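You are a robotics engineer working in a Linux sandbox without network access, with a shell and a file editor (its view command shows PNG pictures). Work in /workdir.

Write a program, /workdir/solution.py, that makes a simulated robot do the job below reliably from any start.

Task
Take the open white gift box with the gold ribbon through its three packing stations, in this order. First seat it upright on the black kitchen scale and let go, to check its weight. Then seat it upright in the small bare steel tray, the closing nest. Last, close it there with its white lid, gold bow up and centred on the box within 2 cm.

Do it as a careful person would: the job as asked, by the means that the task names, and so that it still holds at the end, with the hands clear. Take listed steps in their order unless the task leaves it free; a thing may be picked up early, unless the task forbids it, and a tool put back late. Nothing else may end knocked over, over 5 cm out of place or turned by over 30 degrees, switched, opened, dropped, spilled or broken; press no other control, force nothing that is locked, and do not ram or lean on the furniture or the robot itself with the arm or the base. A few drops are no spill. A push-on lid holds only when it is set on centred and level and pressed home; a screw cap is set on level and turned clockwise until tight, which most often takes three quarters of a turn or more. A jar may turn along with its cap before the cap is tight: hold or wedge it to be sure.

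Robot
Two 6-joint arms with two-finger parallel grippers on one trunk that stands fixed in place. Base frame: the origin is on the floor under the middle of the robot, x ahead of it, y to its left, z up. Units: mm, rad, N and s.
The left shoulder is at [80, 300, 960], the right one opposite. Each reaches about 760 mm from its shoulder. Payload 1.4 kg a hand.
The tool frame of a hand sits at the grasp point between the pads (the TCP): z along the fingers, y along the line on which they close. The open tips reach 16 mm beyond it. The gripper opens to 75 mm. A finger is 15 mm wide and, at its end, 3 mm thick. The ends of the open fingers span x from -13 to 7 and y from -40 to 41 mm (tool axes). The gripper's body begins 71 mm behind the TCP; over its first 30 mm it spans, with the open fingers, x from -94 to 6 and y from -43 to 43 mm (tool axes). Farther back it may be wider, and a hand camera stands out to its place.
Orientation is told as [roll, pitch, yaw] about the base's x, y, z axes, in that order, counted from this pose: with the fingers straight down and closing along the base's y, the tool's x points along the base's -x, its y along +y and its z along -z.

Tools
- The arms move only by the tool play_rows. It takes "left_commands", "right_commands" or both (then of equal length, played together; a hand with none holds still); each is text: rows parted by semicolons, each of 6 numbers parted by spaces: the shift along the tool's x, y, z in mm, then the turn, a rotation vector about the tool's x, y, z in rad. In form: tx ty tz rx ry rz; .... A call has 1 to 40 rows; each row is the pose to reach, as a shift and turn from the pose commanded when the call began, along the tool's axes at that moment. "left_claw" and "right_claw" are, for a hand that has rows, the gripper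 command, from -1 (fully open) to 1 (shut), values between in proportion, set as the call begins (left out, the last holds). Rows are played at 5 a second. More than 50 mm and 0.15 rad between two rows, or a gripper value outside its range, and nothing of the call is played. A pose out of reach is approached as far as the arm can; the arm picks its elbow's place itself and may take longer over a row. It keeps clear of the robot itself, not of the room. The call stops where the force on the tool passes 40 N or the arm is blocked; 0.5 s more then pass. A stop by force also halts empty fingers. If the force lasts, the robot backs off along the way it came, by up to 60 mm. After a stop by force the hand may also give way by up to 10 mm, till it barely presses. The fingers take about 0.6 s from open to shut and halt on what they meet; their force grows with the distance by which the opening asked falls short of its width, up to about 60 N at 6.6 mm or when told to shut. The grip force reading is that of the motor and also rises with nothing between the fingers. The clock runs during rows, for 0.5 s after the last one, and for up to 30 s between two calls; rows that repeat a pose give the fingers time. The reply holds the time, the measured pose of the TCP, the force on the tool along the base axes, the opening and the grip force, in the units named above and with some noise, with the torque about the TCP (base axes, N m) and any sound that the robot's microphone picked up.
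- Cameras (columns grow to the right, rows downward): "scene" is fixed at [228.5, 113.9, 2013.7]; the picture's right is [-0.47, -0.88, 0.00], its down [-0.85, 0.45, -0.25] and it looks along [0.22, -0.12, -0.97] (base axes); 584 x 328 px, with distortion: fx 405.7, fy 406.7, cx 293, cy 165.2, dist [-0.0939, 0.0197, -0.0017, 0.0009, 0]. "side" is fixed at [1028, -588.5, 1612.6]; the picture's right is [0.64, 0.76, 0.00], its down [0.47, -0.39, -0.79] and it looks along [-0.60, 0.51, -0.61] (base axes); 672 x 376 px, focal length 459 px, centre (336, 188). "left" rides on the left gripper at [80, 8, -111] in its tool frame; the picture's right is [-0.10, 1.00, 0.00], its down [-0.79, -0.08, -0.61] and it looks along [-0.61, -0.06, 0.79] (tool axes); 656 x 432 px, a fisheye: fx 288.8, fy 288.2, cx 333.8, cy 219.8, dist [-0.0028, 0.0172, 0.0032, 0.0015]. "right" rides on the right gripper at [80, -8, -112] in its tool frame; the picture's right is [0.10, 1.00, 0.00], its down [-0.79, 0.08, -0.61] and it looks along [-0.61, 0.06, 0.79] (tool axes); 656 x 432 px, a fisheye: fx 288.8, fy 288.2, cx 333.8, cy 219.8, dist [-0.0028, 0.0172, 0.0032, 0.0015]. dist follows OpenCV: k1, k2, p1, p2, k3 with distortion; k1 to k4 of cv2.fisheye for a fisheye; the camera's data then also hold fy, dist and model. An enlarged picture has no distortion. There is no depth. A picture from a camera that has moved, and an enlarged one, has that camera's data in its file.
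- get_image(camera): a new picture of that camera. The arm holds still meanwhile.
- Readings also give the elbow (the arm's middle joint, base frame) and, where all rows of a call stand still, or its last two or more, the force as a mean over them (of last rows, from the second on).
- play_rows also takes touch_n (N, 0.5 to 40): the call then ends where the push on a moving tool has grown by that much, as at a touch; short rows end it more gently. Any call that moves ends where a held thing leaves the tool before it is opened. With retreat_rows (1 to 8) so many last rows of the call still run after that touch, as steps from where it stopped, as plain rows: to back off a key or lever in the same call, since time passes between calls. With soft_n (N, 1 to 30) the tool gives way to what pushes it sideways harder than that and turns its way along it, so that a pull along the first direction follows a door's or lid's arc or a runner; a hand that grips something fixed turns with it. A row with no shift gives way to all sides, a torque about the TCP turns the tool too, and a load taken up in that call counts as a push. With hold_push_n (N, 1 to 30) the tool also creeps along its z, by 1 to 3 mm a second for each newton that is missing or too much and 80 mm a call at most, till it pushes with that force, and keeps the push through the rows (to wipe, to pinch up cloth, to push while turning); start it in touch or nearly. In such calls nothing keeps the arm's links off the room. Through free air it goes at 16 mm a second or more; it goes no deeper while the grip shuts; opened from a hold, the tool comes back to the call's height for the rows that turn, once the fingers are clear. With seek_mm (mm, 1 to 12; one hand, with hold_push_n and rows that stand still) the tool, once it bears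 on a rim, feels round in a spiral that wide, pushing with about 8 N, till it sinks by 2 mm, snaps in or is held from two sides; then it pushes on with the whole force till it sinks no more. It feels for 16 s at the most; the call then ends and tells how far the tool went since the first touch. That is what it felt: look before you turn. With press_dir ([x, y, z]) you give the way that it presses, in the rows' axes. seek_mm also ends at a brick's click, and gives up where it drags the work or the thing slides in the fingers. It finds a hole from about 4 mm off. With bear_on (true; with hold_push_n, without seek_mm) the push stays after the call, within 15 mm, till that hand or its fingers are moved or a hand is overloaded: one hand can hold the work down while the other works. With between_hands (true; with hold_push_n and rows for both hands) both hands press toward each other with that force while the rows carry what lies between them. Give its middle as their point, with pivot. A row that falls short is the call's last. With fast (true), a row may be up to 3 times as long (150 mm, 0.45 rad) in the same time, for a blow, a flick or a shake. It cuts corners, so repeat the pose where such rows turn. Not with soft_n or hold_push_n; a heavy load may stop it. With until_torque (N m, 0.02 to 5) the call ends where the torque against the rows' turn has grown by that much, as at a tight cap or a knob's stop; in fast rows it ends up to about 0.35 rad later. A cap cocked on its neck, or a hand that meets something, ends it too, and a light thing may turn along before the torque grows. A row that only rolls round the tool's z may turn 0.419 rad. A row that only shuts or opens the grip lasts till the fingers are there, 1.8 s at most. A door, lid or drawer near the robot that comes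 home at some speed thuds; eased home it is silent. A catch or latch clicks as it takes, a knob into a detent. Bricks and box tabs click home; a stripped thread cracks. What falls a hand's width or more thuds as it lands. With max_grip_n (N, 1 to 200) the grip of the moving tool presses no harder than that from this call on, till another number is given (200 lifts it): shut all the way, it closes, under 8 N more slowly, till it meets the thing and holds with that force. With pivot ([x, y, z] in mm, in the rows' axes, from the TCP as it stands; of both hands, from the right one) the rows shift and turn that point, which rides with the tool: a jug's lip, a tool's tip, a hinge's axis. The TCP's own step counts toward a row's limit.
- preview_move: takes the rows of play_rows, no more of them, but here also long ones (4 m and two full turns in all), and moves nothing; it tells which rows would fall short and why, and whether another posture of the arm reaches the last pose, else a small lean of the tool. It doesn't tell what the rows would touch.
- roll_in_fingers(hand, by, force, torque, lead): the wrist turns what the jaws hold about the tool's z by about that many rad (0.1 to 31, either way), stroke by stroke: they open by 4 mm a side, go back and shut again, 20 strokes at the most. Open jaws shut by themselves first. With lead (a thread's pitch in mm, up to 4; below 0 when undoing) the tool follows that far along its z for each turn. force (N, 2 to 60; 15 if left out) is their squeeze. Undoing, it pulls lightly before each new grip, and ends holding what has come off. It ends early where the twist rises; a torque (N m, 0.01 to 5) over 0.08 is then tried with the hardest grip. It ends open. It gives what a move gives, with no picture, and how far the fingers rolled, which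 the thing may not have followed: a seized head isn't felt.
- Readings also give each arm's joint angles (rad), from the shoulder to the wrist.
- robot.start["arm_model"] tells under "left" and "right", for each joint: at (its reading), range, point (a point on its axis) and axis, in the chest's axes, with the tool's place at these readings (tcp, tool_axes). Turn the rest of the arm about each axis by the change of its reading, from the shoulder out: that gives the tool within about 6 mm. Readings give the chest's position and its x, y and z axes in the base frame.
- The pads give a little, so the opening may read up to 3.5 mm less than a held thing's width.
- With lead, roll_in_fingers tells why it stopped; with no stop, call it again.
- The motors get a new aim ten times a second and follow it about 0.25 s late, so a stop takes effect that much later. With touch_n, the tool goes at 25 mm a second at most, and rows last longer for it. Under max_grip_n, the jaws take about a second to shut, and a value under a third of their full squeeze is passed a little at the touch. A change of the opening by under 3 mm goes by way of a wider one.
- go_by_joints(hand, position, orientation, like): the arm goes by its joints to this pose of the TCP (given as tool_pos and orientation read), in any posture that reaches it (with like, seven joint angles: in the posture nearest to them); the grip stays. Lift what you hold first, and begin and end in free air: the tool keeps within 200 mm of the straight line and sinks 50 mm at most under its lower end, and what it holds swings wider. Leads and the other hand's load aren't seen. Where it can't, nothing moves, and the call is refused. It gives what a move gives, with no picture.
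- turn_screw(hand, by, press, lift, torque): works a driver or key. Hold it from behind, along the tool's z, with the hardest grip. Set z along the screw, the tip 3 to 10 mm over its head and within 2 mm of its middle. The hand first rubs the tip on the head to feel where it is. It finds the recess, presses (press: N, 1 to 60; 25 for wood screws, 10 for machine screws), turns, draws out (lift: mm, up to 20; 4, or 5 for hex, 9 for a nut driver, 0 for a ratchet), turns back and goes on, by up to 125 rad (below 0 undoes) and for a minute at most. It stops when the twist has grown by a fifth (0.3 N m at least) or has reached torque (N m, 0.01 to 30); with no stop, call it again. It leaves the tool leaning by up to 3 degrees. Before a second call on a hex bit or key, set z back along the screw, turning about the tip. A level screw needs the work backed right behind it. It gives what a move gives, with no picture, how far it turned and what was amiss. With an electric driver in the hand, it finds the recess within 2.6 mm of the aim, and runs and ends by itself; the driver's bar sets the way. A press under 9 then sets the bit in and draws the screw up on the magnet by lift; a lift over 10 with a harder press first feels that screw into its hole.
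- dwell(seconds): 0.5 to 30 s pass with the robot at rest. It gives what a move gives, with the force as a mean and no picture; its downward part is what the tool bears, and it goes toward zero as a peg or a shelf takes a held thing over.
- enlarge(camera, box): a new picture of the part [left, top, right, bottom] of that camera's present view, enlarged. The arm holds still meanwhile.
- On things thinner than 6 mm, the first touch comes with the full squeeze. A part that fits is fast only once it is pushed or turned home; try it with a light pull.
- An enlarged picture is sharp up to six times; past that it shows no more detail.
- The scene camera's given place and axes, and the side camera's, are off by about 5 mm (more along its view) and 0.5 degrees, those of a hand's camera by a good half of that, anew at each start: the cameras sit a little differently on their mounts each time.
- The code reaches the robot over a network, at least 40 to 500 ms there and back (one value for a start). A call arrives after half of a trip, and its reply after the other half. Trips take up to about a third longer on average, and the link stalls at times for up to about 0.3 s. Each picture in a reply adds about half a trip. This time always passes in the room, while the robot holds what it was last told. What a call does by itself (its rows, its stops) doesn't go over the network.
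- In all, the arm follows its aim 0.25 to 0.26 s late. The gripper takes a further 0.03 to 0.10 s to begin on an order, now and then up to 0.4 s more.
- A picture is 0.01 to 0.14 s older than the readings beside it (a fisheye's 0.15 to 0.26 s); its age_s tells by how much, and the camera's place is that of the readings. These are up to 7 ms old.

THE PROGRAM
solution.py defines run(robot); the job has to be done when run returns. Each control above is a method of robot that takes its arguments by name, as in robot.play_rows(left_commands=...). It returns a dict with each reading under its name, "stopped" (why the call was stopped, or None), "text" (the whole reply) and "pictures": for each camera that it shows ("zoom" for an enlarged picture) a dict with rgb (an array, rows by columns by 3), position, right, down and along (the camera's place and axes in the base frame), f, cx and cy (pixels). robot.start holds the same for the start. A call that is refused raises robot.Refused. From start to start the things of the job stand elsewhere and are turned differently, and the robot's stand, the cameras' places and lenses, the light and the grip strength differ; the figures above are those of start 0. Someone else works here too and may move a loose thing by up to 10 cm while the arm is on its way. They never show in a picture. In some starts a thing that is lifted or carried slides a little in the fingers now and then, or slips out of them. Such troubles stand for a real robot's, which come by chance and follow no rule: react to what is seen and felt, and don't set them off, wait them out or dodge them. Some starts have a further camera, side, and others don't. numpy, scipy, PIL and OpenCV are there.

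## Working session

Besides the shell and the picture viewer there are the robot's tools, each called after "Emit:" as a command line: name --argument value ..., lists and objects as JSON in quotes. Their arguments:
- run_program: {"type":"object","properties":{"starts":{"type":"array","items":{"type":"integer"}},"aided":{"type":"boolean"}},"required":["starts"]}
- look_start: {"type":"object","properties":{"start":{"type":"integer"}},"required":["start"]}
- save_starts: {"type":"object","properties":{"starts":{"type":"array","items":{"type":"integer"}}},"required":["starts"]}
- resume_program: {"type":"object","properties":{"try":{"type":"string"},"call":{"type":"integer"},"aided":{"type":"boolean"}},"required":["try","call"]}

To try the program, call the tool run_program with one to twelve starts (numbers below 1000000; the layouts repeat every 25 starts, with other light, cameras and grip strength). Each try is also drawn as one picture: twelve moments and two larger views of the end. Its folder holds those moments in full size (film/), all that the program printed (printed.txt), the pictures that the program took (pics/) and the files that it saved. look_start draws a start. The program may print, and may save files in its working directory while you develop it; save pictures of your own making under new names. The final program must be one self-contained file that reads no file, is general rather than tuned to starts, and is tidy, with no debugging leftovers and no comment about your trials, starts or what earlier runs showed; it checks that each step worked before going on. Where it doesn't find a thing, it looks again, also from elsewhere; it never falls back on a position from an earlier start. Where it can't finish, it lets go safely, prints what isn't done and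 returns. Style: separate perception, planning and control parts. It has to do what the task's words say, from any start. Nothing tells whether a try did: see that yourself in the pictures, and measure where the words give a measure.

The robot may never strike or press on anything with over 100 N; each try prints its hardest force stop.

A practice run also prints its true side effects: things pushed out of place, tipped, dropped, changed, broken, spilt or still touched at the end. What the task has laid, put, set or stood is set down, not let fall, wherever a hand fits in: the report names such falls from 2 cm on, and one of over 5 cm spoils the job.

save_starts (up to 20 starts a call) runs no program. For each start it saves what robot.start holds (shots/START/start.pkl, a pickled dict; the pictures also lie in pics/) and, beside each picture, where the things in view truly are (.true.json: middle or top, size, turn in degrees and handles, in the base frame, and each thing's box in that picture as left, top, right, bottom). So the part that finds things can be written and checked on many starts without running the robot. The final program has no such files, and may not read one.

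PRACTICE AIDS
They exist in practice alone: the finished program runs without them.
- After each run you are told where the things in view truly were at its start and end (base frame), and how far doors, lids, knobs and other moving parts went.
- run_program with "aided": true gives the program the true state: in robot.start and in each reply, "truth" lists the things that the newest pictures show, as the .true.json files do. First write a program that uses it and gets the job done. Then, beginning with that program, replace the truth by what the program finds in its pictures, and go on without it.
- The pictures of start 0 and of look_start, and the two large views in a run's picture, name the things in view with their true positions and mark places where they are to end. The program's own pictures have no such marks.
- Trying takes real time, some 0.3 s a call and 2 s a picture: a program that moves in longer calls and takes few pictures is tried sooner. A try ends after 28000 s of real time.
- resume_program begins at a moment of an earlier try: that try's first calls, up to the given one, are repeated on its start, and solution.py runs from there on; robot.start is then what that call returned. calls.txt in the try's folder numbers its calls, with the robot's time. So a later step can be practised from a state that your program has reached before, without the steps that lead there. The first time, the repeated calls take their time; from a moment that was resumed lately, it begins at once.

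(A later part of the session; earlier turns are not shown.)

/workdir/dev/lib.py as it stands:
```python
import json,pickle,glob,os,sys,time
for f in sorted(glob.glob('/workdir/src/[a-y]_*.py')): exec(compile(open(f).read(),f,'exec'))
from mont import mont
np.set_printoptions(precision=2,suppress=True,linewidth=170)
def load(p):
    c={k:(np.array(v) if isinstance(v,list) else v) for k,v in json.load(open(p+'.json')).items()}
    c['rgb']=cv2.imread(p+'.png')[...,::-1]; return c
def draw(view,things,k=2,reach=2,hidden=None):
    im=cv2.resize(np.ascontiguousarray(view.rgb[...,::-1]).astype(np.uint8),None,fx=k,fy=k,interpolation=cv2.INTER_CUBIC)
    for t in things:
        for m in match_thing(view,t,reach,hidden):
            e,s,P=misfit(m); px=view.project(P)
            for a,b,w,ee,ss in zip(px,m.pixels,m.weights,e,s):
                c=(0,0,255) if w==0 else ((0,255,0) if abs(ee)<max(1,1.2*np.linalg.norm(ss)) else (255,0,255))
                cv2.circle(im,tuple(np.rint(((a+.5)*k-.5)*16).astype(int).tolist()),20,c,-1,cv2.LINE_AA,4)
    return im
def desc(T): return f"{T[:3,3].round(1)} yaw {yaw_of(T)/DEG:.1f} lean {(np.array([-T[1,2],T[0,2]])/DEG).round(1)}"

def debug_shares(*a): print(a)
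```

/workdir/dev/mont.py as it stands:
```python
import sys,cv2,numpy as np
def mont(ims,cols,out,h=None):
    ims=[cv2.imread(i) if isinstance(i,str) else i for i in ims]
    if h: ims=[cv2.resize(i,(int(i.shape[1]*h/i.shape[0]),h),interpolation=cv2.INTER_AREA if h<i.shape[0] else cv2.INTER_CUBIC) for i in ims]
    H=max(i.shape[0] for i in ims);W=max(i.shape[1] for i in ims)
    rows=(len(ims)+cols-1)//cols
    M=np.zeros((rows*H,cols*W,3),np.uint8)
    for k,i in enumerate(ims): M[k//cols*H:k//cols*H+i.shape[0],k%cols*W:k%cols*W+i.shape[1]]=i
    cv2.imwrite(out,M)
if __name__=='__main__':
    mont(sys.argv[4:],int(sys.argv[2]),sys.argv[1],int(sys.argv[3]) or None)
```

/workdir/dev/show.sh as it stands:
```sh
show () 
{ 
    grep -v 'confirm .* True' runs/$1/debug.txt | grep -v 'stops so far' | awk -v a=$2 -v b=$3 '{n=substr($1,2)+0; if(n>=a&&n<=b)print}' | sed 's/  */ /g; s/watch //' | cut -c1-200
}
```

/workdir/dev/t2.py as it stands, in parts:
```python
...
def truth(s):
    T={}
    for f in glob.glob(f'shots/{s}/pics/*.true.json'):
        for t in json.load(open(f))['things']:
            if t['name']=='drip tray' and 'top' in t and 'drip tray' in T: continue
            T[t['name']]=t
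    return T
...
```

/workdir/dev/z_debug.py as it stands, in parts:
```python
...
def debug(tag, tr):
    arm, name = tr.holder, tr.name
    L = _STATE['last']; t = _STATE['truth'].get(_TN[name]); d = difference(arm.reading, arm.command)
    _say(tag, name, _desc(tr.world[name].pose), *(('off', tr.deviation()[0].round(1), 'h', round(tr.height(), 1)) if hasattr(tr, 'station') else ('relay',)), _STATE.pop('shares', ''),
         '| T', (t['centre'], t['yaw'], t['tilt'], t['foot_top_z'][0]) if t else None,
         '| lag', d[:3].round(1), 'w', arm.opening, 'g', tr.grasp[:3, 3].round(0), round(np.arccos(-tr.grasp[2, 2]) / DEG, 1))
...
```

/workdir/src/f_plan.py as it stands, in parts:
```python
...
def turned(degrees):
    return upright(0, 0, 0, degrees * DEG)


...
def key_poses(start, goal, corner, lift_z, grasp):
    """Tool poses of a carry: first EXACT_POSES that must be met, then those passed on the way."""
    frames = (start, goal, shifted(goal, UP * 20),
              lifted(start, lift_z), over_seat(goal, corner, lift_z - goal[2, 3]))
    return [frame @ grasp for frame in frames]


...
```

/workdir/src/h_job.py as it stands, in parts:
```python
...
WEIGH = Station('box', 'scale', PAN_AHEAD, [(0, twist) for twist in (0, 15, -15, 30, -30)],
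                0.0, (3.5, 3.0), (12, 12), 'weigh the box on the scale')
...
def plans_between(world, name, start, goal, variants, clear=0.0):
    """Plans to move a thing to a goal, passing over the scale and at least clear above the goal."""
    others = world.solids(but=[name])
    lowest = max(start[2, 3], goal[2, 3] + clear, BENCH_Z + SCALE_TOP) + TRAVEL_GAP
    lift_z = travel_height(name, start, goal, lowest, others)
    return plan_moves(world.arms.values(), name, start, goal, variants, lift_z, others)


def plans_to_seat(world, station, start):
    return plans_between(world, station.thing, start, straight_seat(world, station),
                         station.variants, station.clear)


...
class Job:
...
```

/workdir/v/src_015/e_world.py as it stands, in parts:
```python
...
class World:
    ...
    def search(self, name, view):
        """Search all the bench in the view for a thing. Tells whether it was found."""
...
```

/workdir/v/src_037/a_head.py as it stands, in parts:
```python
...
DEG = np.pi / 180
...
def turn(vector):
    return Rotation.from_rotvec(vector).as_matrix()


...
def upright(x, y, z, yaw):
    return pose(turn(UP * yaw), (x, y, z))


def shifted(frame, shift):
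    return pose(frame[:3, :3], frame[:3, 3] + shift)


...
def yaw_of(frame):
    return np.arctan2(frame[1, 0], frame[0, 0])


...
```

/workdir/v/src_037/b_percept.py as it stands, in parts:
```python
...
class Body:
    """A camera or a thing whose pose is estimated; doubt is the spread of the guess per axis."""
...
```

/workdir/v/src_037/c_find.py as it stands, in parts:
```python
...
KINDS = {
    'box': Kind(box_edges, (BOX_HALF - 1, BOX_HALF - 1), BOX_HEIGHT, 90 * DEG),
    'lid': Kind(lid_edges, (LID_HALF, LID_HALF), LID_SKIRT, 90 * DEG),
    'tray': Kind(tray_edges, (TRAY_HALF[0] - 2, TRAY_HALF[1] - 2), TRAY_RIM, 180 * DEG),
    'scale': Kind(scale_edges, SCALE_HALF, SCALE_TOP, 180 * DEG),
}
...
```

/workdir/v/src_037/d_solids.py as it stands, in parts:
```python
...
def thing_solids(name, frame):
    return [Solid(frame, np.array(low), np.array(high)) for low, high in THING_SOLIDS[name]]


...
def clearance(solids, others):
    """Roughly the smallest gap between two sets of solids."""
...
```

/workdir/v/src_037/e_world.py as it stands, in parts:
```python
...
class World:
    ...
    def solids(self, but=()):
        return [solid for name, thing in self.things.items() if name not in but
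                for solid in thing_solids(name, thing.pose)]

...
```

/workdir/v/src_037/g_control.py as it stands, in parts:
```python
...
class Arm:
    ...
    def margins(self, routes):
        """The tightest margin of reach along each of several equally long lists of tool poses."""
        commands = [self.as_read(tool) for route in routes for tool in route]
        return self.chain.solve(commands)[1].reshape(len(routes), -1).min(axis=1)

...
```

```bash
cd /workdir; . dev/show.sh; echo 339; n=$(grep TROUBLE runs/039_start339/debug.txt | head -1 | sed 's/^\[\([0-9]*\)\].*/\1/'); show 039_start339 15 $((n+22)) | grep -v 'moved?' | grep -v sight| sed 's/| T None //' | cut -c1-170;  echo 346; n=$(grep TROUBLE runs/039_start346/debug.txt | head -1 | sed 's/^\[\([0-9]*\)\].*/\1/'); show 039_start346 $((n-30)) $((n+30)) | grep -v 'moved?' | sed 's/| T None //' | cut -c1-170
```

```text
339
[19] orient left True tries 1 [0.22 0.47 0.99 0.82]x0 shift [0.3 1.4 4.1] twist [-2.9 -0.8 0.9]
[21] reach box [0.3 0.21 0.11 0.07 0.04] plan margin 0.1
[28] at grasp box [527.2 151. 910. ] y46.7 l[ 0. -0.] off [147.2 244.2] h -18.0 | lag [-0.2 1.9 5.7] w 75.1 g [ 0. 64. 77.] 60.0
[29] gripped box [527.2 151. 910. ] y46.7 l[ 0. -0.] off [147.2 244.2] h -18.0 | lag [-0.1 1.3 3.6] w 2.2 g [ 0. 63. 78.] 60.0
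[32] box [521.1 142.9 958.9] y46.0 l[-1.1 2. ] off [154.5 237.3] h 30.9 [0.94 0.95 0.91 0. ]x0 | lag [-2.5 -1.5 -3.2] w 2.2 g [-0. 64. 78.] 60.9
[32] reach box [0.07 0.2 0.11 0.17 0.04] plan margin 0.1
[36] box [636.2 -60.1 953.3] y74.5 l[-1.7 -1. ] off [ 3. 11.9] h 25.3 [1. 0.94 0.32 0.87]x0 | lag [-0.5 -2.8 -1.8] w 2.2 g [ 3. 70. 84.] 62.3
[39] box [633.8 -50.9 942.9] y75.5 l[-0.1 0.2] off [1.6 1.6] h 14.9 [1. 0.95 0.32 0.87]x0 | lag [-0.8 -3.7 -0.9] w 2.2 g [ 3. 70. 84.] 62.2
[42] box [638. -48. 928.9] y75.6 l[ 0. -0.2] off [2.9 1.7] h 0.9 [1. 0.97 0.35 0.83]x0 | lag [ 0.8 -3.1 -2.3] w 2.2 g [ 2. 70. 83.] 62.1
[45] box [637.7 -47.8 930.2] y75.5 l[ 0.4 -1.2] off [3. 1.8] h 2.2 [1. 0.97 0.35 0.8 ]x0 | lag [ 2. -2.2 3.3] w 2.2 g [ 2. 70. 83.] 62.0
[52] done box [637.9 -47.2 925.3] y75.5 l[ 0.3 -0.4] off [6.4 2.5] h -2.7 [0.98 0.96 0.98 0.57]x0 | lag [-0.3 1.9 0.7] w 74.7 g [ 2. 70. 83.] 62.0
[60] orient left True tries 1 [0.89 0.63 0.95 0.92]x0 shift [-0.7 -6.8 3.7] twist [-3.4 -0.2 1. ]
[62] reach box [0.43 1.17 1.23 0.27 1.29] plan margin 0.26
[69] at grasp box [636.9 -48. 928. ] y75.7 l[0. 0.] off [ 23.5 240.5] h 14.0 | lag [-2.6 0.9 1.5] w 74.7 g [-64. 0. 77.] 60.0
[70] gripped box [636.9 -48. 928. ] y75.7 l[0. 0.] off [ 23.5 240.5] h 14.0 | lag [0.3 1.1 3.6] w 2.6 g [-63. -1. 78.] 60.0
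[73] box [633.3 -49.4 960.9] y75.8 l[-0.3 1. ] off [ 19.8 238.1] h 46.9 [1. 0.97 0.95 0.98]x0 | lag [-2.9 -1.2 -2.6] w 2.6 g [-64. -3. 80.] 60.5
[73] reach box [0.22 1.19 1.25 0.27 1.29] plan margin 0.26
[77] box [ 562.9 -286.8 948.7] y77.4 l[-0.9 1.5] off [ 1.2 12.2] h 34.7 [1. 0.96 0.7 0.92]x0 | lag [-3.2 -2.2 -4.3] w 2.6 g [-57. 1. 79.] 60.5
[80] box [ 566.9 -276. 936.8] y77.7 l[-0.2 -0.2] off [1.2 0.3] h 22.8 [1. 0.95 0.84 0.94]x0 | lag [-2.4 -2.2 -2.5] w 2.6 g [-57. 0. 78.] 60.4
[83] box [ 566. -275.5 931.3] y78.0 l[ 0.1 -0.3] off [0.1 0.7] h 17.3 [0.99 0.95 0.82 0.95]x0 | lag [-2.8 -2.2 -0.5] w 2.6 g [-57. -0. 78.] 60.6
[86] box [ 568.1 -275. 922.2] y77.8 l[-0. -0.5] off [1.9 1.6] h 8.2 [0.98 0.92 0.85 0.96]x0 | lag [-1.7 -1.7 3.9] w 2.6 g [-58. 0. 78.] 60.5
[89] box [ 573.2 -271.3 922.3] y78.4 l[ 1.3 -2.3] off [6.7 6.8] h 8.3 [1. 0.93 0.85 0.94]x0 | lag [ 3.1 0.1 14.6] w 2.6 g [-59. -0. 77.] 60.5
[94] box [ 561.4 -271.9 925.7] y77.8 l[0.9 2.1] off [5.6 3.1] h 11.7 [0.96 0.97 0.79 0.96]x0 | lag [ -4.1 -0.2 -14.9] w 2.6 g [-60. 0. 79.] 60.8
[97] box [ 566.6 -279. 928. ] y77.6 l[-0.3 -0.3] off [1.7 3.3] h 14.0 [1. 0.95 0.82 0.92]x0 | lag [-2.3 -3. -1.5] w 2.2 g [-58. -0. 83.] 60.3
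[100] box [ 567.2 -276.5 923.2] y77.8 l[-0.1 -1.1] off [1.6 0.6] h 9.2 [1. 0.91 0.8 0.94]x0 | lag [-3.4 -2.7 -1.3] w 2.2 g [-58. -0. 89.] 59.2
[103] box [ 570.4 -276.5 916.6] y77.7 l[-0.5 -1.1] off [4.7 0.8] h 2.6 [0.97 0.89 0.82 0.96]x0 | lag [-0.9 -2.3 5.8] w 2.2 g [-58. -1. 88.] 59.0
[110] done box [ 569.6 -276.3 915.1] y77.7 l[-0.1 0.2] off [4. 0.7] h 1.1 [0.98 0.9 0.92 0.96]x0 | lag [ 3.3 -2. -3.6] w 75.1 g [-58. -1. 88.] 59.0
[118] orient left True tries 1 [0.99 0.69 0.9 1. ]x0 shift [ -3.2 -10.5 7.5] twist [-2.8 -2.2 0.1]
[120] reach lid [1.16 1.13 1.01 0.36 1.08] plan margin 0.3
[132] at grasp lid [ 569.1 -483.9 910. ] y15.8 l[-0. -0.] off [241.3 80.9] h -75.0 | lag [ 1.4 -0.9 -1.7] w 75.1 g [-5. -1. 44.] 55.0
[133] gripped lid [ 569.1 -483.9 910. ] y15.8 l[-0. -0.] off [241.3 80.9] h -75.0 | lag [ 1.2 -0.4 -2.1] w 17.0 g [-5. -1. 42.] 54.9
[134] STOPPED stopped in row 11 (right hand): the held thing left the tool; the commanded pose is now the measured one
[138] TROUBLE the right arm was stopped: stopped in row 11 (right hand): the held thing left the tool; the commanded pose is now the measured one ['bring', 'run', 'carry'
[146] orient left True tries 1 [1. 0.72 0.9 0.94]x0 shift [ -3.1 -10.9 8.1] twist [-2.8 -2. 0. ]
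[148] reach lid [1.19 1.12 0.99 0.52 1.07] plan margin 0.49
[155] at grasp lid [ 547.5 -485.3 910. ] y-9.0 l[ 0. -0.] off [212.8 25.6] h -75.0 | lag [-5. 1.5 -1.5] w 74.7 g [-5. -1. 44.] 55.0
[156] gripped lid [ 547.5 -485.3 910. ] y-9.0 l[ 0. -0.] off [212.8 25.6] h -75.0 | lag [-3. 0.7 0.3] w 16.6 g [-5. 0. 44.] 55.0
[159] lid [ 547.4 -482.5 1059.9] y-9.2 l[-0.9 -0.2] off [187.9 47.5] h 74.9 [0.96 0.82 0.98 0.92]x0 | lag [-2.6 1.1 -1.7] w 16.6 g [-2. -3. 44.] 55.0
[159] reach lid [0.48 1.11 0.99 0.49 1.06] plan margin 0.49
346
[102] orient left True tries 1 [0.93 0.96 0.84 0.89]x0 shift [ 6.6 -0.3 -5.9] twist [1. 1.8 2.1]
[104] sight right lid True tries 1 [0.88 0.25 0.72 0.83]x0 shift [ 8.9 -5.6 -4.7] twist [ 0.4 -0.5 0.4]
[104] reach lid [0.67 0.79 0.67 0.23 0.81] plan margin 0.19
[106] sight right lid True tries 1 [0.9]x0 shift [ 9.5 -3.4 -3.8] twist [0.7 0.1 0.3]
[109] sight right lid True tries 9 [0.68]x0 shift [ 9.9 -3.2 -3.3] twist [ 0.6 -0.2 0.3]
[111] at grasp lid [ 520.5 -302.2 910. ] y48.7 l[-0. -0.] off [301. 97.4] h -75.0 | lag [ 1. -0.1 7.5] w 74.9 g [-5. -1. 44.] 55.0
[112] gripped lid [ 520.5 -302.2 910. ] y48.7 l[-0. -0.] off [301. 97.4] h -75.0 | lag [ 1.3 -0.5 2.9] w 16.9 g [-5. 0. 44.] 55.4
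[115] lid [ 509.8 -293.5 1084.1] y46.6 l[-12.9 10.1] off [254. 117.7] h 99.1 [0.7 0.88 0.92 0.95]x0 | lag [-2.2 0.5 -0. ] w 16.9 g [ -9. -11. 11.] 71.3
[115] reach lid [0.22 0.99 0.99 0.39 0.99] plan margin 0.19
[126] TROUBLE the lid is not where it should be [0.8 0.21 0.96 0.67]x0 ['bring', 'run', 'carry', 'watch_held', 'watch']
[134] orient left True tries 1 [0.93 0.96 0.85 0.85]x0 shift [ 6.8 -0.1 -5.9] twist [1.2 1.7 2.2]
[136] sight right lid True tries 1 [0.94 0.25 0.68 0.84]x0 shift [ 8.1 -5.5 -4.3] twist [ 0.6 -0.5 0.2]
[136] reach lid [0.67 0.79 0.67 0.19 0.81] plan margin 0.2
[138] sight right lid True tries 1 [0.88]x0 shift [ 9.7 -3.3 -3.7] twist [0.5 0.1 0.3]
[141] sight right lid True tries 9 [0.68]x0 shift [10.7 -2.8 -3.5] twist [ 0.6 -0.3 0.3]
[143] at grasp lid [ 529.3 -311.6 910. ] y47.8 l[-0. -0.] off [307.7 106. ] h -75.0 | lag [ 0.7 -0.7 6.3] w 74.9 g [-5. -1. 44.] 55.0
[144] gripped lid [ 529.3 -311.6 910. ] y47.8 l[-0. -0.] off [307.7 106. ] h -75.0 | lag [ 0.7 -0.4 3.2] w 16.9 g [-5. -1. 44.] 55.3
[147] lid [ 524.8 -308.2 1061.5] y47.4 l[-1.6 1.5] off [280.4 124.1] h 76.5 [0.86 0.92 0.91 0.95]x0 | lag [-1. 0.5 1.9] w 16.9 g [-6. -4. 39.] 57.0
[147] reach lid [0.19 0.98 0.86 0.29 1. ] plan margin 0.2
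[151] lid [ 528. -104. 1055.4] y-9.8 l[ 4.4 -7.7] off [3.5 3.1] h 70.4 [0.95 0.84 0.93 0.9 ]x0 | lag [-2.9 -1.9 1.9] w 16.9 g [-3. -4. 38.] 53.9
[154] lid [ 538.7 -96.9 1038.4] y-10.3 l[ 3.3 -4.9] off [2.8 2.2] h 53.4 [0.91 0.9 0.98 0.89]x0 | lag [-2.6 -0.8 5.6] w 16.9 g [-3. -3. 38.] 53.8
```

```bash
cd /workdir; ls runs/039_start346/fit_11*; python3 - <<'E'
import sys; sys.path.insert(0,'dev')
from mont import mont
import cv2
ims=[cv2.imread(f'runs/039_start346/fit_{n}.jpg') for n in (114,115,118,119)]
print([None if i is None else i.shape for i in ims])
mont([i for i in ims if i is not None],2,'v/m.png')
E
```

```text
runs/039_start346/fit_114.jpg
runs/039_start346/fit_115.jpg
runs/039_start346/fit_118.jpg
runs/039_start346/fit_119.jpg
[(327, 584, 3), (656, 656, 3), (327, 584, 3), (656, 656, 3)]
```

View /workdir/v/m.png

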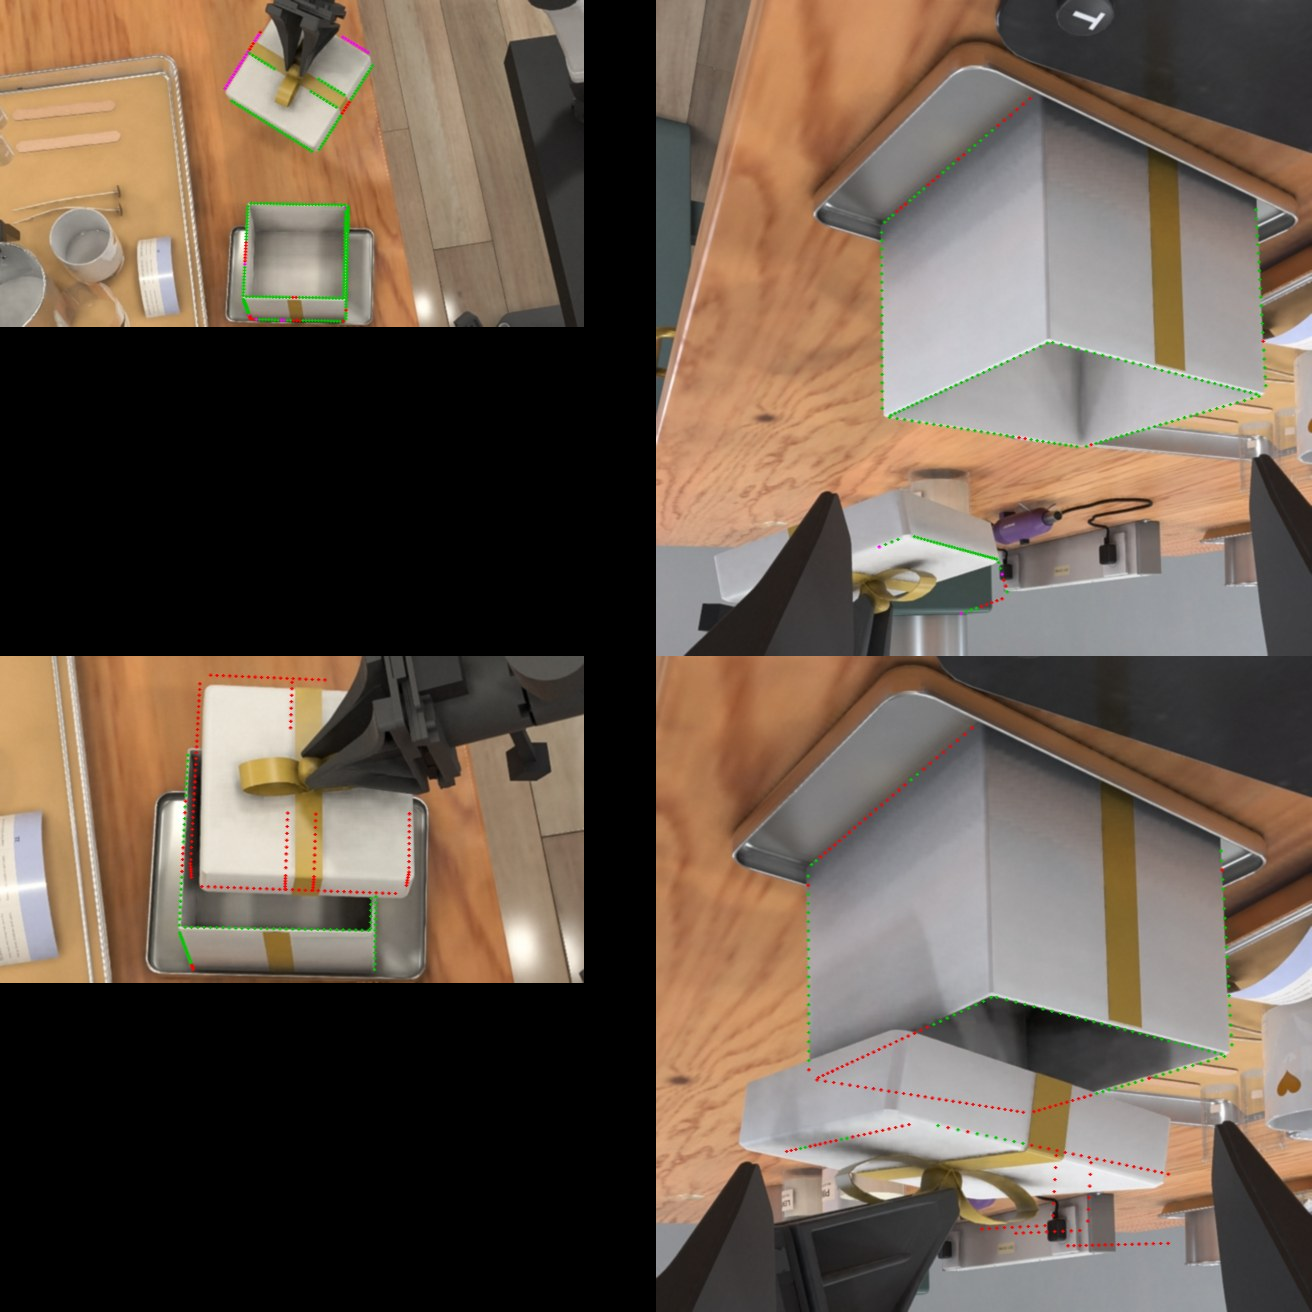

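```bash
cd /workdir; python3 - <<'E'
import glob,re,numpy as np
first={'box':[], 'lid':[]}; later={'box':[], 'lid':[]}
for f in sorted(glob.glob('runs/0*_start*/debug.txt')):
    run=f.split('/')[1]
    if int(run[:3])<16: continue
    prev=None
    for l in open(f):
        m=re.match(r'\[(\d+)\] (gripped|watch) (box|lid) .* g \[([^\]]*)\] ([\d.]+)',l)
        if not m:
            if 'TROUBLE' in l: prev=None
            continue
        g=np.array(m[4].split(),float); t=float(m[5]); sh=re.search(r'\[([\d. ]*)\]x0',l)
        if m[2]=='watch' and prev:
            (first if prev[0]=='gripped' else later)[m[3]].append((round(np.linalg.norm(g-prev[1]),1),round(t-prev[2],1),(g-prev[1]).tolist(),run,m[1],sh and sh[1]))
        prev=(m[2],g,t)
for nm,D in (('first',first),('later',later)):
  for n,v in D.items():
    v.sort(key=lambda r:-r[0]); print(nm,n,len(v),np.percentile([r[0] for r in v],[50,90,99]))
    for r in v[:8]: print('   ',r)
E
```

```text
first box 97 [2.8 4.7 8.6]
    (np.float64(11.0), -0.1, [0.0, -1.0, 11.0], '035_start214', '34', '1.   0.93 0.8  0.  ')
    (np.float64(8.5), -20.6, [-6.0, 0.0, -6.0], '039_start386', '33', '0.95 0.78 0.94 0.99')
    (np.float64(7.1), 0.2, [4.0, -3.0, 5.0], '025_start236', '32', '0.97 0.91 1.   0.98')
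    (np.float64(6.1), -0.9, [1.0, 0.0, 6.0], '017_start18', '33', None)
    (np.float64(6.0), 0.2, [0.0, -6.0, 0.0], '038_start309', '41', '0.98 0.85 0.85 1.  ')
    (np.float64(5.2), 0.8, [3.0, -3.0, 3.0], '023_start211', '77', '1.   0.95 0.93 0.99')
    (np.float64(5.1), -0.1, [0.0, -1.0, -5.0], '039_start364', '112', '1.   0.96 0.9  0.25')
    (np.float64(5.1), 0.9, [3.0, -1.0, 4.0], '039_start389', '182', '0.99 0.95 1.   0.86')
first lid 50 [ 4.15   6.41  22.505]
    (np.float64(35.0), 15.9, [-4.0, -11.0, -33.0], '039_start346', '115', '0.7  0.88 0.92 0.95')
    (np.float64(9.5), 0.8, [-3.0, 9.0, 1.0], '039_start386', '147', '0.89 0.71 0.94 0.93')
    (np.float64(8.7), -0.7, [5.0, 5.0, -5.0], '035_start261', '135', '0.8  0.79 0.98 0.95')
    (np.float64(7.0), -0.2, [2.0, 6.0, -3.0], '039_start361', '128', '0.94 0.76 0.97 0.93')
    (np.float64(6.5), 0.0, [1.0, -4.0, -5.0], '035_start239', '145', '0.96 0.75 1.   0.91')
    (np.float64(6.4), 1.3, [-6.0, 2.0, 1.0], '039_start336', '124', '0.93 0.75 0.98 0.94')
    (np.float64(6.2), -0.7, [-1.0, 6.0, -1.0], '017_start22', '137', None)
    (np.float64(6.2), -0.4, [3.0, 5.0, -2.0], '017_start31', '131', None)
later box 491 [ 1.4   8.1  14.94]
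    (np.float64(16.3), -1.9, [12.0, -11.0, -1.0], '039_start364', '49', '0.99 0.96 0.78 0.94')
    (np.float64(16.3), -1.2, [12.0, -11.0, 0.0], '039_start389', '37', '0.98 0.94 0.96 0.99')
    (np.float64(15.4), 1.6, [3.0, -2.0, 15.0], '023_start211', '81', '1.   0.9  0.6  0.96')
    (np.float64(15.4), 1.4, [-4.0, -5.0, 14.0], '036_start264', '69', '0.99 0.96 1.   0.89')
    (np.float64(15.3), -4.3, [0.0, -3.0, 15.0], '017_start18', '37', None)
    (np.float64(14.9), -1.5, [-8.0, 6.0, -11.0], '024_start261', '86', '1.   0.92 0.32 1.  ')
    (np.float64(13.9), -1.5, [3.0, 4.0, -13.0], '036_start264', '72', '0.99 0.92 1.   0.96')
    (np.float64(12.9), -1.6, [9.0, -9.0, -2.0], '036_start264', '66', '0.97 0.94 1.   0.9 ')
later lid 227 [ 1.4    5.74  11.648]
    (np.float64(13.7), 1.5, [2.0, 13.0, 4.0], '016_start23', '122', None)
    (np.float64(11.7), 2.3, [10.0, -1.0, 6.0], '017_start22', '186', None)
    (np.float64(11.7), 2.4, [10.0, -1.0, 6.0], '017_start22', '229', None)
    (np.float64(11.5), 2.6, [4.0, -10.0, 4.0], '023_start82', '130', '0.87 0.88 0.81 0.97')
    (np.float64(10.0), 1.6, [9.0, -2.0, 4.0], '017_start31', '135', None)
    (np.float64(9.6), 0.1, [8.0, -5.0, 2.0], '039_start386', '151', '0.92 0.83 0.96 0.93')
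    (np.float64(9.3), 1.4, [5.0, -5.0, 6.0], '023_start57', '138', '0.96 0.87 0.95 0.9 ')
    (np.float64(9.3), 5.8, [1.0, 2.0, -9.0], '039_start359', '142', '0.81 0.83 0.93 0.87')
```

```bash
cd /workdir; . dev/show.sh; show 039_start386 20 75 | grep -v 'moved?' | sed 's/| T None //' | cut -c1-170; cat > dev/t25.py <<'E'
"""options for the weighing in the tight layouts"""
from lib import *
from t2 import truth
class R:
    def __init__(s,d): s.start=d
def world(s,shift,twist):
    d=pickle.load(open(f'shots/{s}/start.pkl','rb')); T=truth(s)
    job=Job(R(d)); w=job.world
    for a in job.arms.values(): a.shift=np.array(shift,float); a.twist=turn(np.array(twist)*DEG)
    mk=lambda t,dy=0: upright(*t.get('centre',t.get('top'))[:2],910,(t['yaw']+dy)*DEG)
    P={'scale':mk(T['kitchen scale pan'],90)@upright(-18,0,0,0),'tray':mk(T['drip tray']),'box':mk(T['gift box']),'lid':mk(T['box lid'])}
    for n in P: w.things[n]=Body(P[n],edges=KINDS[n].edges); w.homes[n].append(P[n])
    return w,P
def show(p,start):
    r=key_poses(start@p.skew,p.goal,p.corner,p.lift_z,p.grasp)
    return f"{p.arm.side[0]} m{p.margin:.2f} g{p.grasp[:3,3].round(0)} t{np.arccos(-p.grasp[2,2])/DEG:.0f} goal {p.goal[:2,3].round(0)} y{yaw_of(p.goal)/DEG:.0f} {p.arm.margins([[t] for t in r]).round(2)}"
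if __name__=='__main__':
    w,P=world(14,[-11,0,5],[0,-2.5,-2])
    for p in plans_to_seat(w,WEIGH,P['box']): print(show(p,P['box']))
    for dx,dy in ((0,0),(0,-20),(-15,-25),(-25,-35)):
      for tw in (0,15,30,44,60,75):
        place=shifted(P['box']@turned(tw),(dx,dy,0))
        there=plans_between(w,'box',P['box'],place,[(0,0)]); on=plans_to_seat(w,WEIGH,place)
        print(dx,dy,tw,round(clearance(w.solids(but=['box']),thing_solids('box',place))),'there',there and f'{there[0].arm.side[0]}{there[0].margin:.2f}','on',on and show(on[0],place))
E
cd /workdir; python3 dev/t25.py
```

```text
[21] sight left box True tries 2 [0.99 0. 0. 0. ]x0 shift [-0.3 3.8 13.1] twist [ 4. -1.7 -5.7]
[21] reach box [0.69 0.51 0.42 0.48 0.35] plan margin 0.38
[23] sight left box True tries 1 [0.94]x0 shift [ 1.1 3.1 12.2] twist [ 3.6 -2.2 -5.5]
[26] sight left box True tries 1 [0.95]x0 shift [-0.7 5.2 12.9] twist [ 4. -3.1 -5.5]
[29] at grasp box [567. 401.7 910. ] y66.3 l[-0. -0.] off [161.8 347. ] h -18.0 | lag [-1.1 -1.6 1. ] w 75.1 g [ 0. 64. 67.] 50.0
[30] gripped box [567. 401.7 910. ] y66.3 l[-0. -0.] off [161.8 347. ] h -18.0 | lag [-0.1 -0.8 0.1] w 2.6 g [-0. 64. 66.] 49.7
[33] box [575. 425.9 976. ] y65.6 l[18.2 -7.6] off [156.7 367. ] h 48.0 [0.95 0.78 0.94 0.99]x0 | lag [-2.8 -0.8 -2.2] w 2.6 g [-6. 64. 60.] 29.1
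[33] reach box [ 0.4 -0.3 -0.38 -0.18 -0.44] plan margin 0.38
[40] TROUBLE with this grip the reach is too short for the box ['bring', 'run', 'carry', '_reach1', 'check_reach']
[48] orient right True tries 1 [1. 1. 0.83 0. ]x0 shift [-0.3 -3.8 -5.8] twist [ 0.4 1.7 -3.2]
[50] sight left box True tries 1 [0.94 0.45 0.7 0.53]x0 shift [-5.1 11.4 18.3] twist [-3.5 -2.9 2.2]
[50] reach box [0.63 0.68 0.58 0.38 0.51] plan margin 0.47
[52] sight left box True tries 1 [0.96]x0 shift [-4.9 10.5 15.5] twist [-3.2 -3.3 2.6]
[55] sight left box True tries 1 [0.88]x0 shift [-7. 11.5 15.9] twist [-3.8 -4.1 1.5]
[58] at grasp box [549.6 381.7 910. ] y64.3 l[-0. -0.] off [113.5 261.9] h -18.0 | lag [-0.8 1.5 2.8] w 74.7 g [64. 0. 70.] 55.0
[59] gripped box [549.6 381.7 910. ] y64.3 l[-0. -0.] off [113.5 261.9] h -18.0 | lag [0.2 0.3 3.5] w 2.6 g [65. -1. 70.] 54.7
[62] box [545.7 381.9 962.8] y62.9 l[0.2 0.3] off [120.5 262.7] h 34.8 [0.97 0.9 0.87 0.97]x0 | lag [-1.9 -0.2 -0.7] w 2.6 g [65. -2. 71.] 54.5
[62] reach box [0.26 0.56 0.46 0.28 0.39] plan margin 0.47
[66] box [623.2 143. 967.2] y88.5 l[-4.4 -0.3] off [ 5.6 12. ] h 39.2 [0.98 0.96 0.76 0.93]x0 | lag [-2.4 2.9 -3.4] w 2.6 g [74. -3. 66.] 53.1
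[69] box [629. 153. 948.4] y89.3 l[-0.4 -0.7] off [1. 1.4] h 20.4 [1. 0.94 0.76 0.92]x0 | lag [-3.2 1.9 2.2] w 2.6 g [73. -3. 66.] 53.1
[72] box [628.5 154. 935.2] y88.8 l[ 0.2 -0.2] off [0.3 0.3] h 7.2 [1. 0.97 0.77 0.93]x0 | lag [-2.7 2.2 -1.4] w 2.6 g [74. -3. 66.] 52.9
[75] box [630.5 153.2 928.6] y89.1 l[-0.1 -0.6] off [2.2 1.1] h 0.6 [1. 0.98 0.76 0.85]x0 | lag [-1.5 1.4 3.6] w 2.6 g [74. -3. 65.] 53.0
r m-0.06 g[-64.   0.  77.] t60 goal [628. -50.] y-15 [ 0.19  0.16  0.06 -0.06 -0.  ]
r m-0.06 g[-64.   0.  77.] t60 goal [628. -50.] y-75 [ 0.19  0.19  0.1  -0.06  0.04]
r m-0.06 g[-64.   0.  77.] t60 goal [628. -50.] y-30 [ 0.19  0.39  0.3  -0.06  0.23]
r m-0.06 g[-64.   0.  77.] t60 goal [628. -50.] y-60 [ 0.19  0.39  0.3  -0.06  0.23]
r m-0.14 g[64.  0. 77.] t60 goal [628. -50.] y-90 [ 0.12  0.47  0.38 -0.14  0.31]
0 0 0 36 there l0.82 on r m-0.06 g[-64.   0.  77.] t60 goal [628. -50.] y-15 [ 0.19  0.16  0.06 -0.06 -0.  ]
0 0 15 37 there l0.79 on r m0.04 g[-64.   0.  77.] t60 goal [628. -50.] y-75 [0.3  0.19 0.1  0.07 0.04]
0 0 30 38 there l0.64 on r m0.04 g[-64.   0.  77.] t60 goal [628. -50.] y-75 [0.28 0.19 0.1  0.05 0.04]
0 0 44 52 there l0.43 on r m-0.07 g[  0. -64.  77.] t60 goal [628. -50.] y0 [ 0.18  0.47  0.38 -0.07  0.31]
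0 0 60 41 there l0.41 on r m0.09 g[  0. -64.  77.] t60 goal [628. -50.] y0 [0.32 0.47 0.38 0.09 0.31]
0 0 75 28 there l0.69 on r m0.06 g[  0. -64.  77.] t60 goal [628. -50.] y0 [0.28 0.47 0.38 0.06 0.31]
0 -20 0 21 there l0.80 on r m0.10 g[-64.   0.  77.] t60 goal [628. -50.] y-30 [0.33 0.39 0.3  0.1  0.23]
0 -20 15 25 there l0.73 on r m0.20 g[-64.   0.  77.] t60 goal [628. -50.] y-30 [0.43 0.39 0.3  0.2  0.23]
0 -20 30 18 there l0.56 on r m0.16 g[-64.   0.  77.] t60 goal [628. -50.] y-30 [0.39 0.39 0.3  0.16 0.23]
0 -20 44 32 there l0.46 on r m0.09 g[  0. -64.  77.] t60 goal [628. -50.] y0 [0.33 0.47 0.38 0.09 0.31]
0 -20 60 22 there l0.45 on r m0.21 g[  0. -64.  77.] t60 goal [628. -50.] y0 [0.44 0.47 0.38 0.21 0.31]
0 -20 75 8 there l0.71 on r m0.17 g[  0. -64.  77.] t60 goal [628. -50.] y0 [0.4  0.47 0.38 0.17 0.31]
-15 -25 0 7 there l0.82 on r m0.22 g[-64.   0.  77.] t60 goal [628. -50.] y-30 [0.45 0.39 0.3  0.22 0.23]
-15 -25 15 20 there l0.81 on r m0.23 g[-64.   0.  77.] t60 goal [628. -50.] y-30 [0.56 0.39 0.3  0.32 0.23]
-15 -25 30 21 there l0.64 on r m0.23 g[-64.   0.  77.] t60 goal [628. -50.] y-30 [0.53 0.39 0.3  0.29 0.23]
-15 -25 44 27 there l0.42 on r m0.20 g[  0. -64.  77.] t60 goal [628. -50.] y0 [0.45 0.47 0.38 0.2  0.31]
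-15 -25 60 21 there l0.49 on r m0.31 g[  0. -64.  77.] t60 goal [628. -50.] y0 [0.57 0.47 0.38 0.33 0.31]
-15 -25 75 9 there l0.74 on r m0.30 g[  0. -64.  77.] t60 goal [628. -50.] y0 [0.53 0.47 0.38 0.3  0.31]
-25 -35 0 0 there l0.82 on r m0.26 g[64.  0. 77.] t60 goal [628. -50.] y-90 [0.49 0.47 0.38 0.26 0.31]
-25 -35 15 6 there l0.82 on r m0.23 g[-64.   0.  77.] t60 goal [628. -50.] y-30 [0.69 0.39 0.3  0.44 0.23]
-25 -35 30 14 there l0.67 on r m0.23 g[-64.   0.  77.] t60 goal [628. -50.] y-30 [0.66 0.39 0.3  0.41 0.23]
-25 -35 44 17 there l0.43 on r m0.31 g[  0. -64.  77.] t60 goal [628. -50.] y0 [0.58 0.47 0.38 0.33 0.31]
-25 -35 60 14 there l0.52 on r m0.31 g[  0. -64.  77.] t60 goal [628. -50.] y0 [0.7  0.47 0.38 0.45 0.31]
-25 -35 75 6 there l0.76 on r m0.31 g[  0. -64.  77.] t60 goal [628. -50.] y0 [0.66 0.47 0.38 0.42 0.31]
```

```bash
cd /workdir; python3 - <<'E'
import sys; sys.path.insert(0,'dev')
from mont import mont
import cv2
ims=[cv2.imread(f'runs/039_start386/fit_{n:03d}.jpg') for n in (32,33)]
mont([i for i in ims if i is not None],2,'v/m.png')
E
```

```text
(no output)
```

View /workdir/v/m.png

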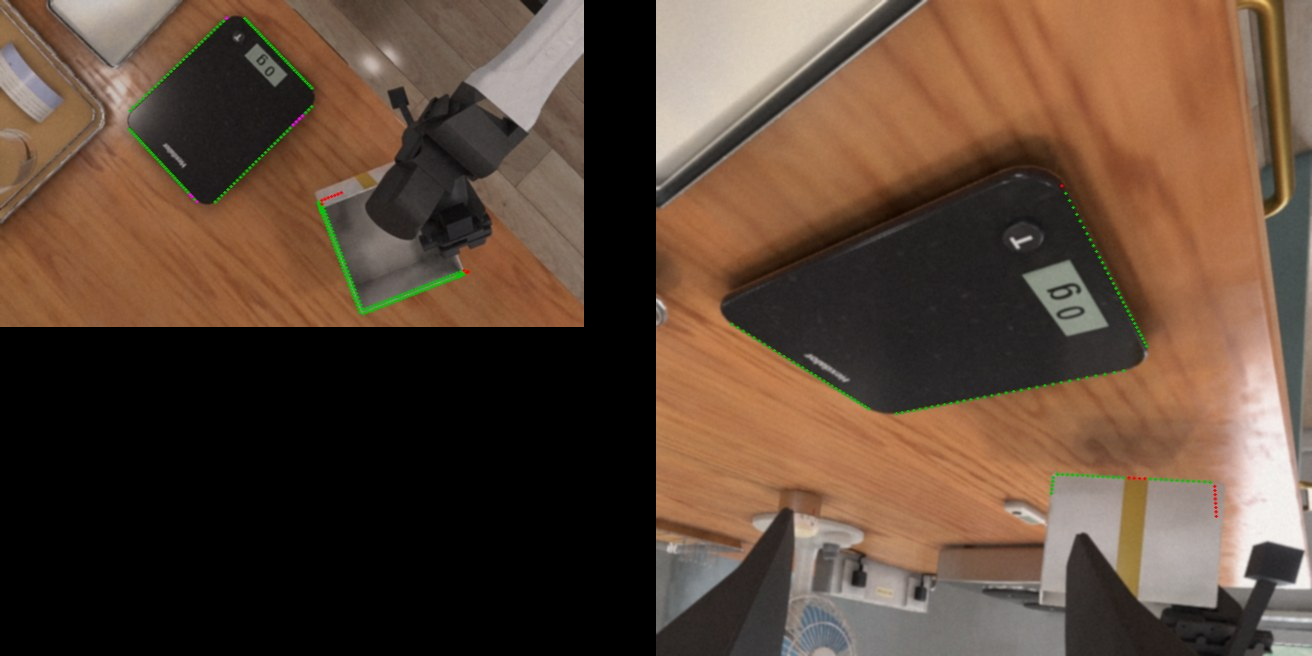

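```bash
cd /workdir; python3 - <<'E'
import glob,re,numpy as np
rows=[]
for f in sorted(glob.glob('runs/0*_start*/debug.txt')):
    run=f.split('/')[1]
    if int(run[:3])<16: continue
    seq=[]
    for l in open(f):
        m=re.match(r'\[(\d+)\] (gripped|watch) (box|lid) .* l\[([^\]]*)\] .* g \[([^\]]*)\] ([\d.]+)',l)
        if not m: continue
        sh=re.search(r'\[([\d. ]*)\]x0',l)
        seq.append((m[2],m[3],np.array(m[5].split(),float),float(m[6]),sh and [float(x) for x in sh[1].split()[:2]],m[1],np.hypot(*np.array(m[4].split(),float))))
    for a,b,c in zip(seq,seq[1:],seq[2:]+[None]):
        if a[0]=='gripped' and b[0]=='watch':
            rows.append((round(b[6],1),round(b[3]-a[3],1),round(float(np.linalg.norm(b[2]-a[2])),1),b[1],b[4],'next',c and c[0]=='watch' and round(c[3]-a[3],1),run,b[5]))
rows.sort(key=lambda r:-r[0])
for r in rows[:14]: print(*r)
for n in('box','lid'):
    S=np.array([r[4] for r in rows if r[4] and r[3]==n]); print(n,len(S),np.mean((S[:,0]>0.8)&(S[:,1]>0.85)),np.percentile(S,[5,25,50],axis=0))
E
grep -n "margins(\|\.margin\b" src/*.py; grep -n "track(" src/*.py dev/z_debug.py
```

```text
19.7 -20.6 8.5 box [0.95, 0.78] next False 039_start386 33
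16.4 15.9 35.0 lid [0.7, 0.88] next False 039_start346 115
6.8 -7.1 4.1 lid [0.42, 0.53] next -1.3 039_start359 138
5.8 5.3 3.6 lid [0.92, 0.76] next 4.6 024_start214 124
3.6 -0.2 6.0 lid None next -0.2 017_start27 121
3.5 0.2 3.0 box [0.93, 0.94] next -0.3 039_start389 79
3.3 -0.9 5.0 lid [0.87, 0.65] next 0.4 023_start211 172
2.5 -0.1 5.1 box [1.0, 0.96] next 2.2 039_start364 112
2.4 0.0 0.0 box [0.85, 0.49] next False 024_start236 33
2.4 1.3 6.4 lid [0.93, 0.75] next 1.0 039_start336 124
2.3 -0.7 8.7 lid [0.8, 0.79] next -0.1 035_start261 135
2.3 0.0 5.0 lid [0.96, 0.79] next -0.5 038_start311 178
2.3 0.9 1.0 box [0.94, 0.95] next 2.3 039_start339 32
2.3 -0.2 7.0 lid [0.94, 0.76] next 0.3 039_start361 128
box 69 0.8695652173913043 [[0.94 0.75]
 [0.97 0.9 ]
 [0.98 0.93]]
lid 33 0.12121212121212122 [[0.712 0.56 ]
 [0.86  0.71 ]
 [0.91  0.76 ]]
src/f_plan.py:229:    for way, route, margin in zip(ways, routes, arm.margins(routes) if routes else []):
src/f_plan.py:250:            plans.append((round(max(0.2 - plan.margin, 0) * 20), oddness, -plan.merit, plan))
src/g_control.py:49:    def margins(self, routes):
src/g_control.py:57:        return min(passing, self.margins([route[:EXACT_POSES]])[0]) > least_margin
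src/h_job.py:70:            options.append((min(there[0].margin, onward[0].margin, 0.25), there[0]))
src/h_job.py:139:        if self.holder.margins([route])[0] < least_margin or not self.holder.can_carry(route, -0.1):
src/h_job.py:151:        self.check_reach(self.origin, min(self.plan.margin - 0.15, 0.05))
src/h_job.py:296:            if min(hook) < 0 and self.holder.margins([[self.above(hover) @ self.grasp]])[0] < 0.03:
src/h_job.py:316:        margins = self.holder.margins([[lifted(place, self.plan.lift_z) @ self.grasp] for place in places])
src/e_world.py:249:    def track(self, name, guess, base, watcher, reach_mm):
src/h_job.py:92:        thing_seen, base_seen = self.world.track(name, guess, base, self.arm, reach_mm)
```

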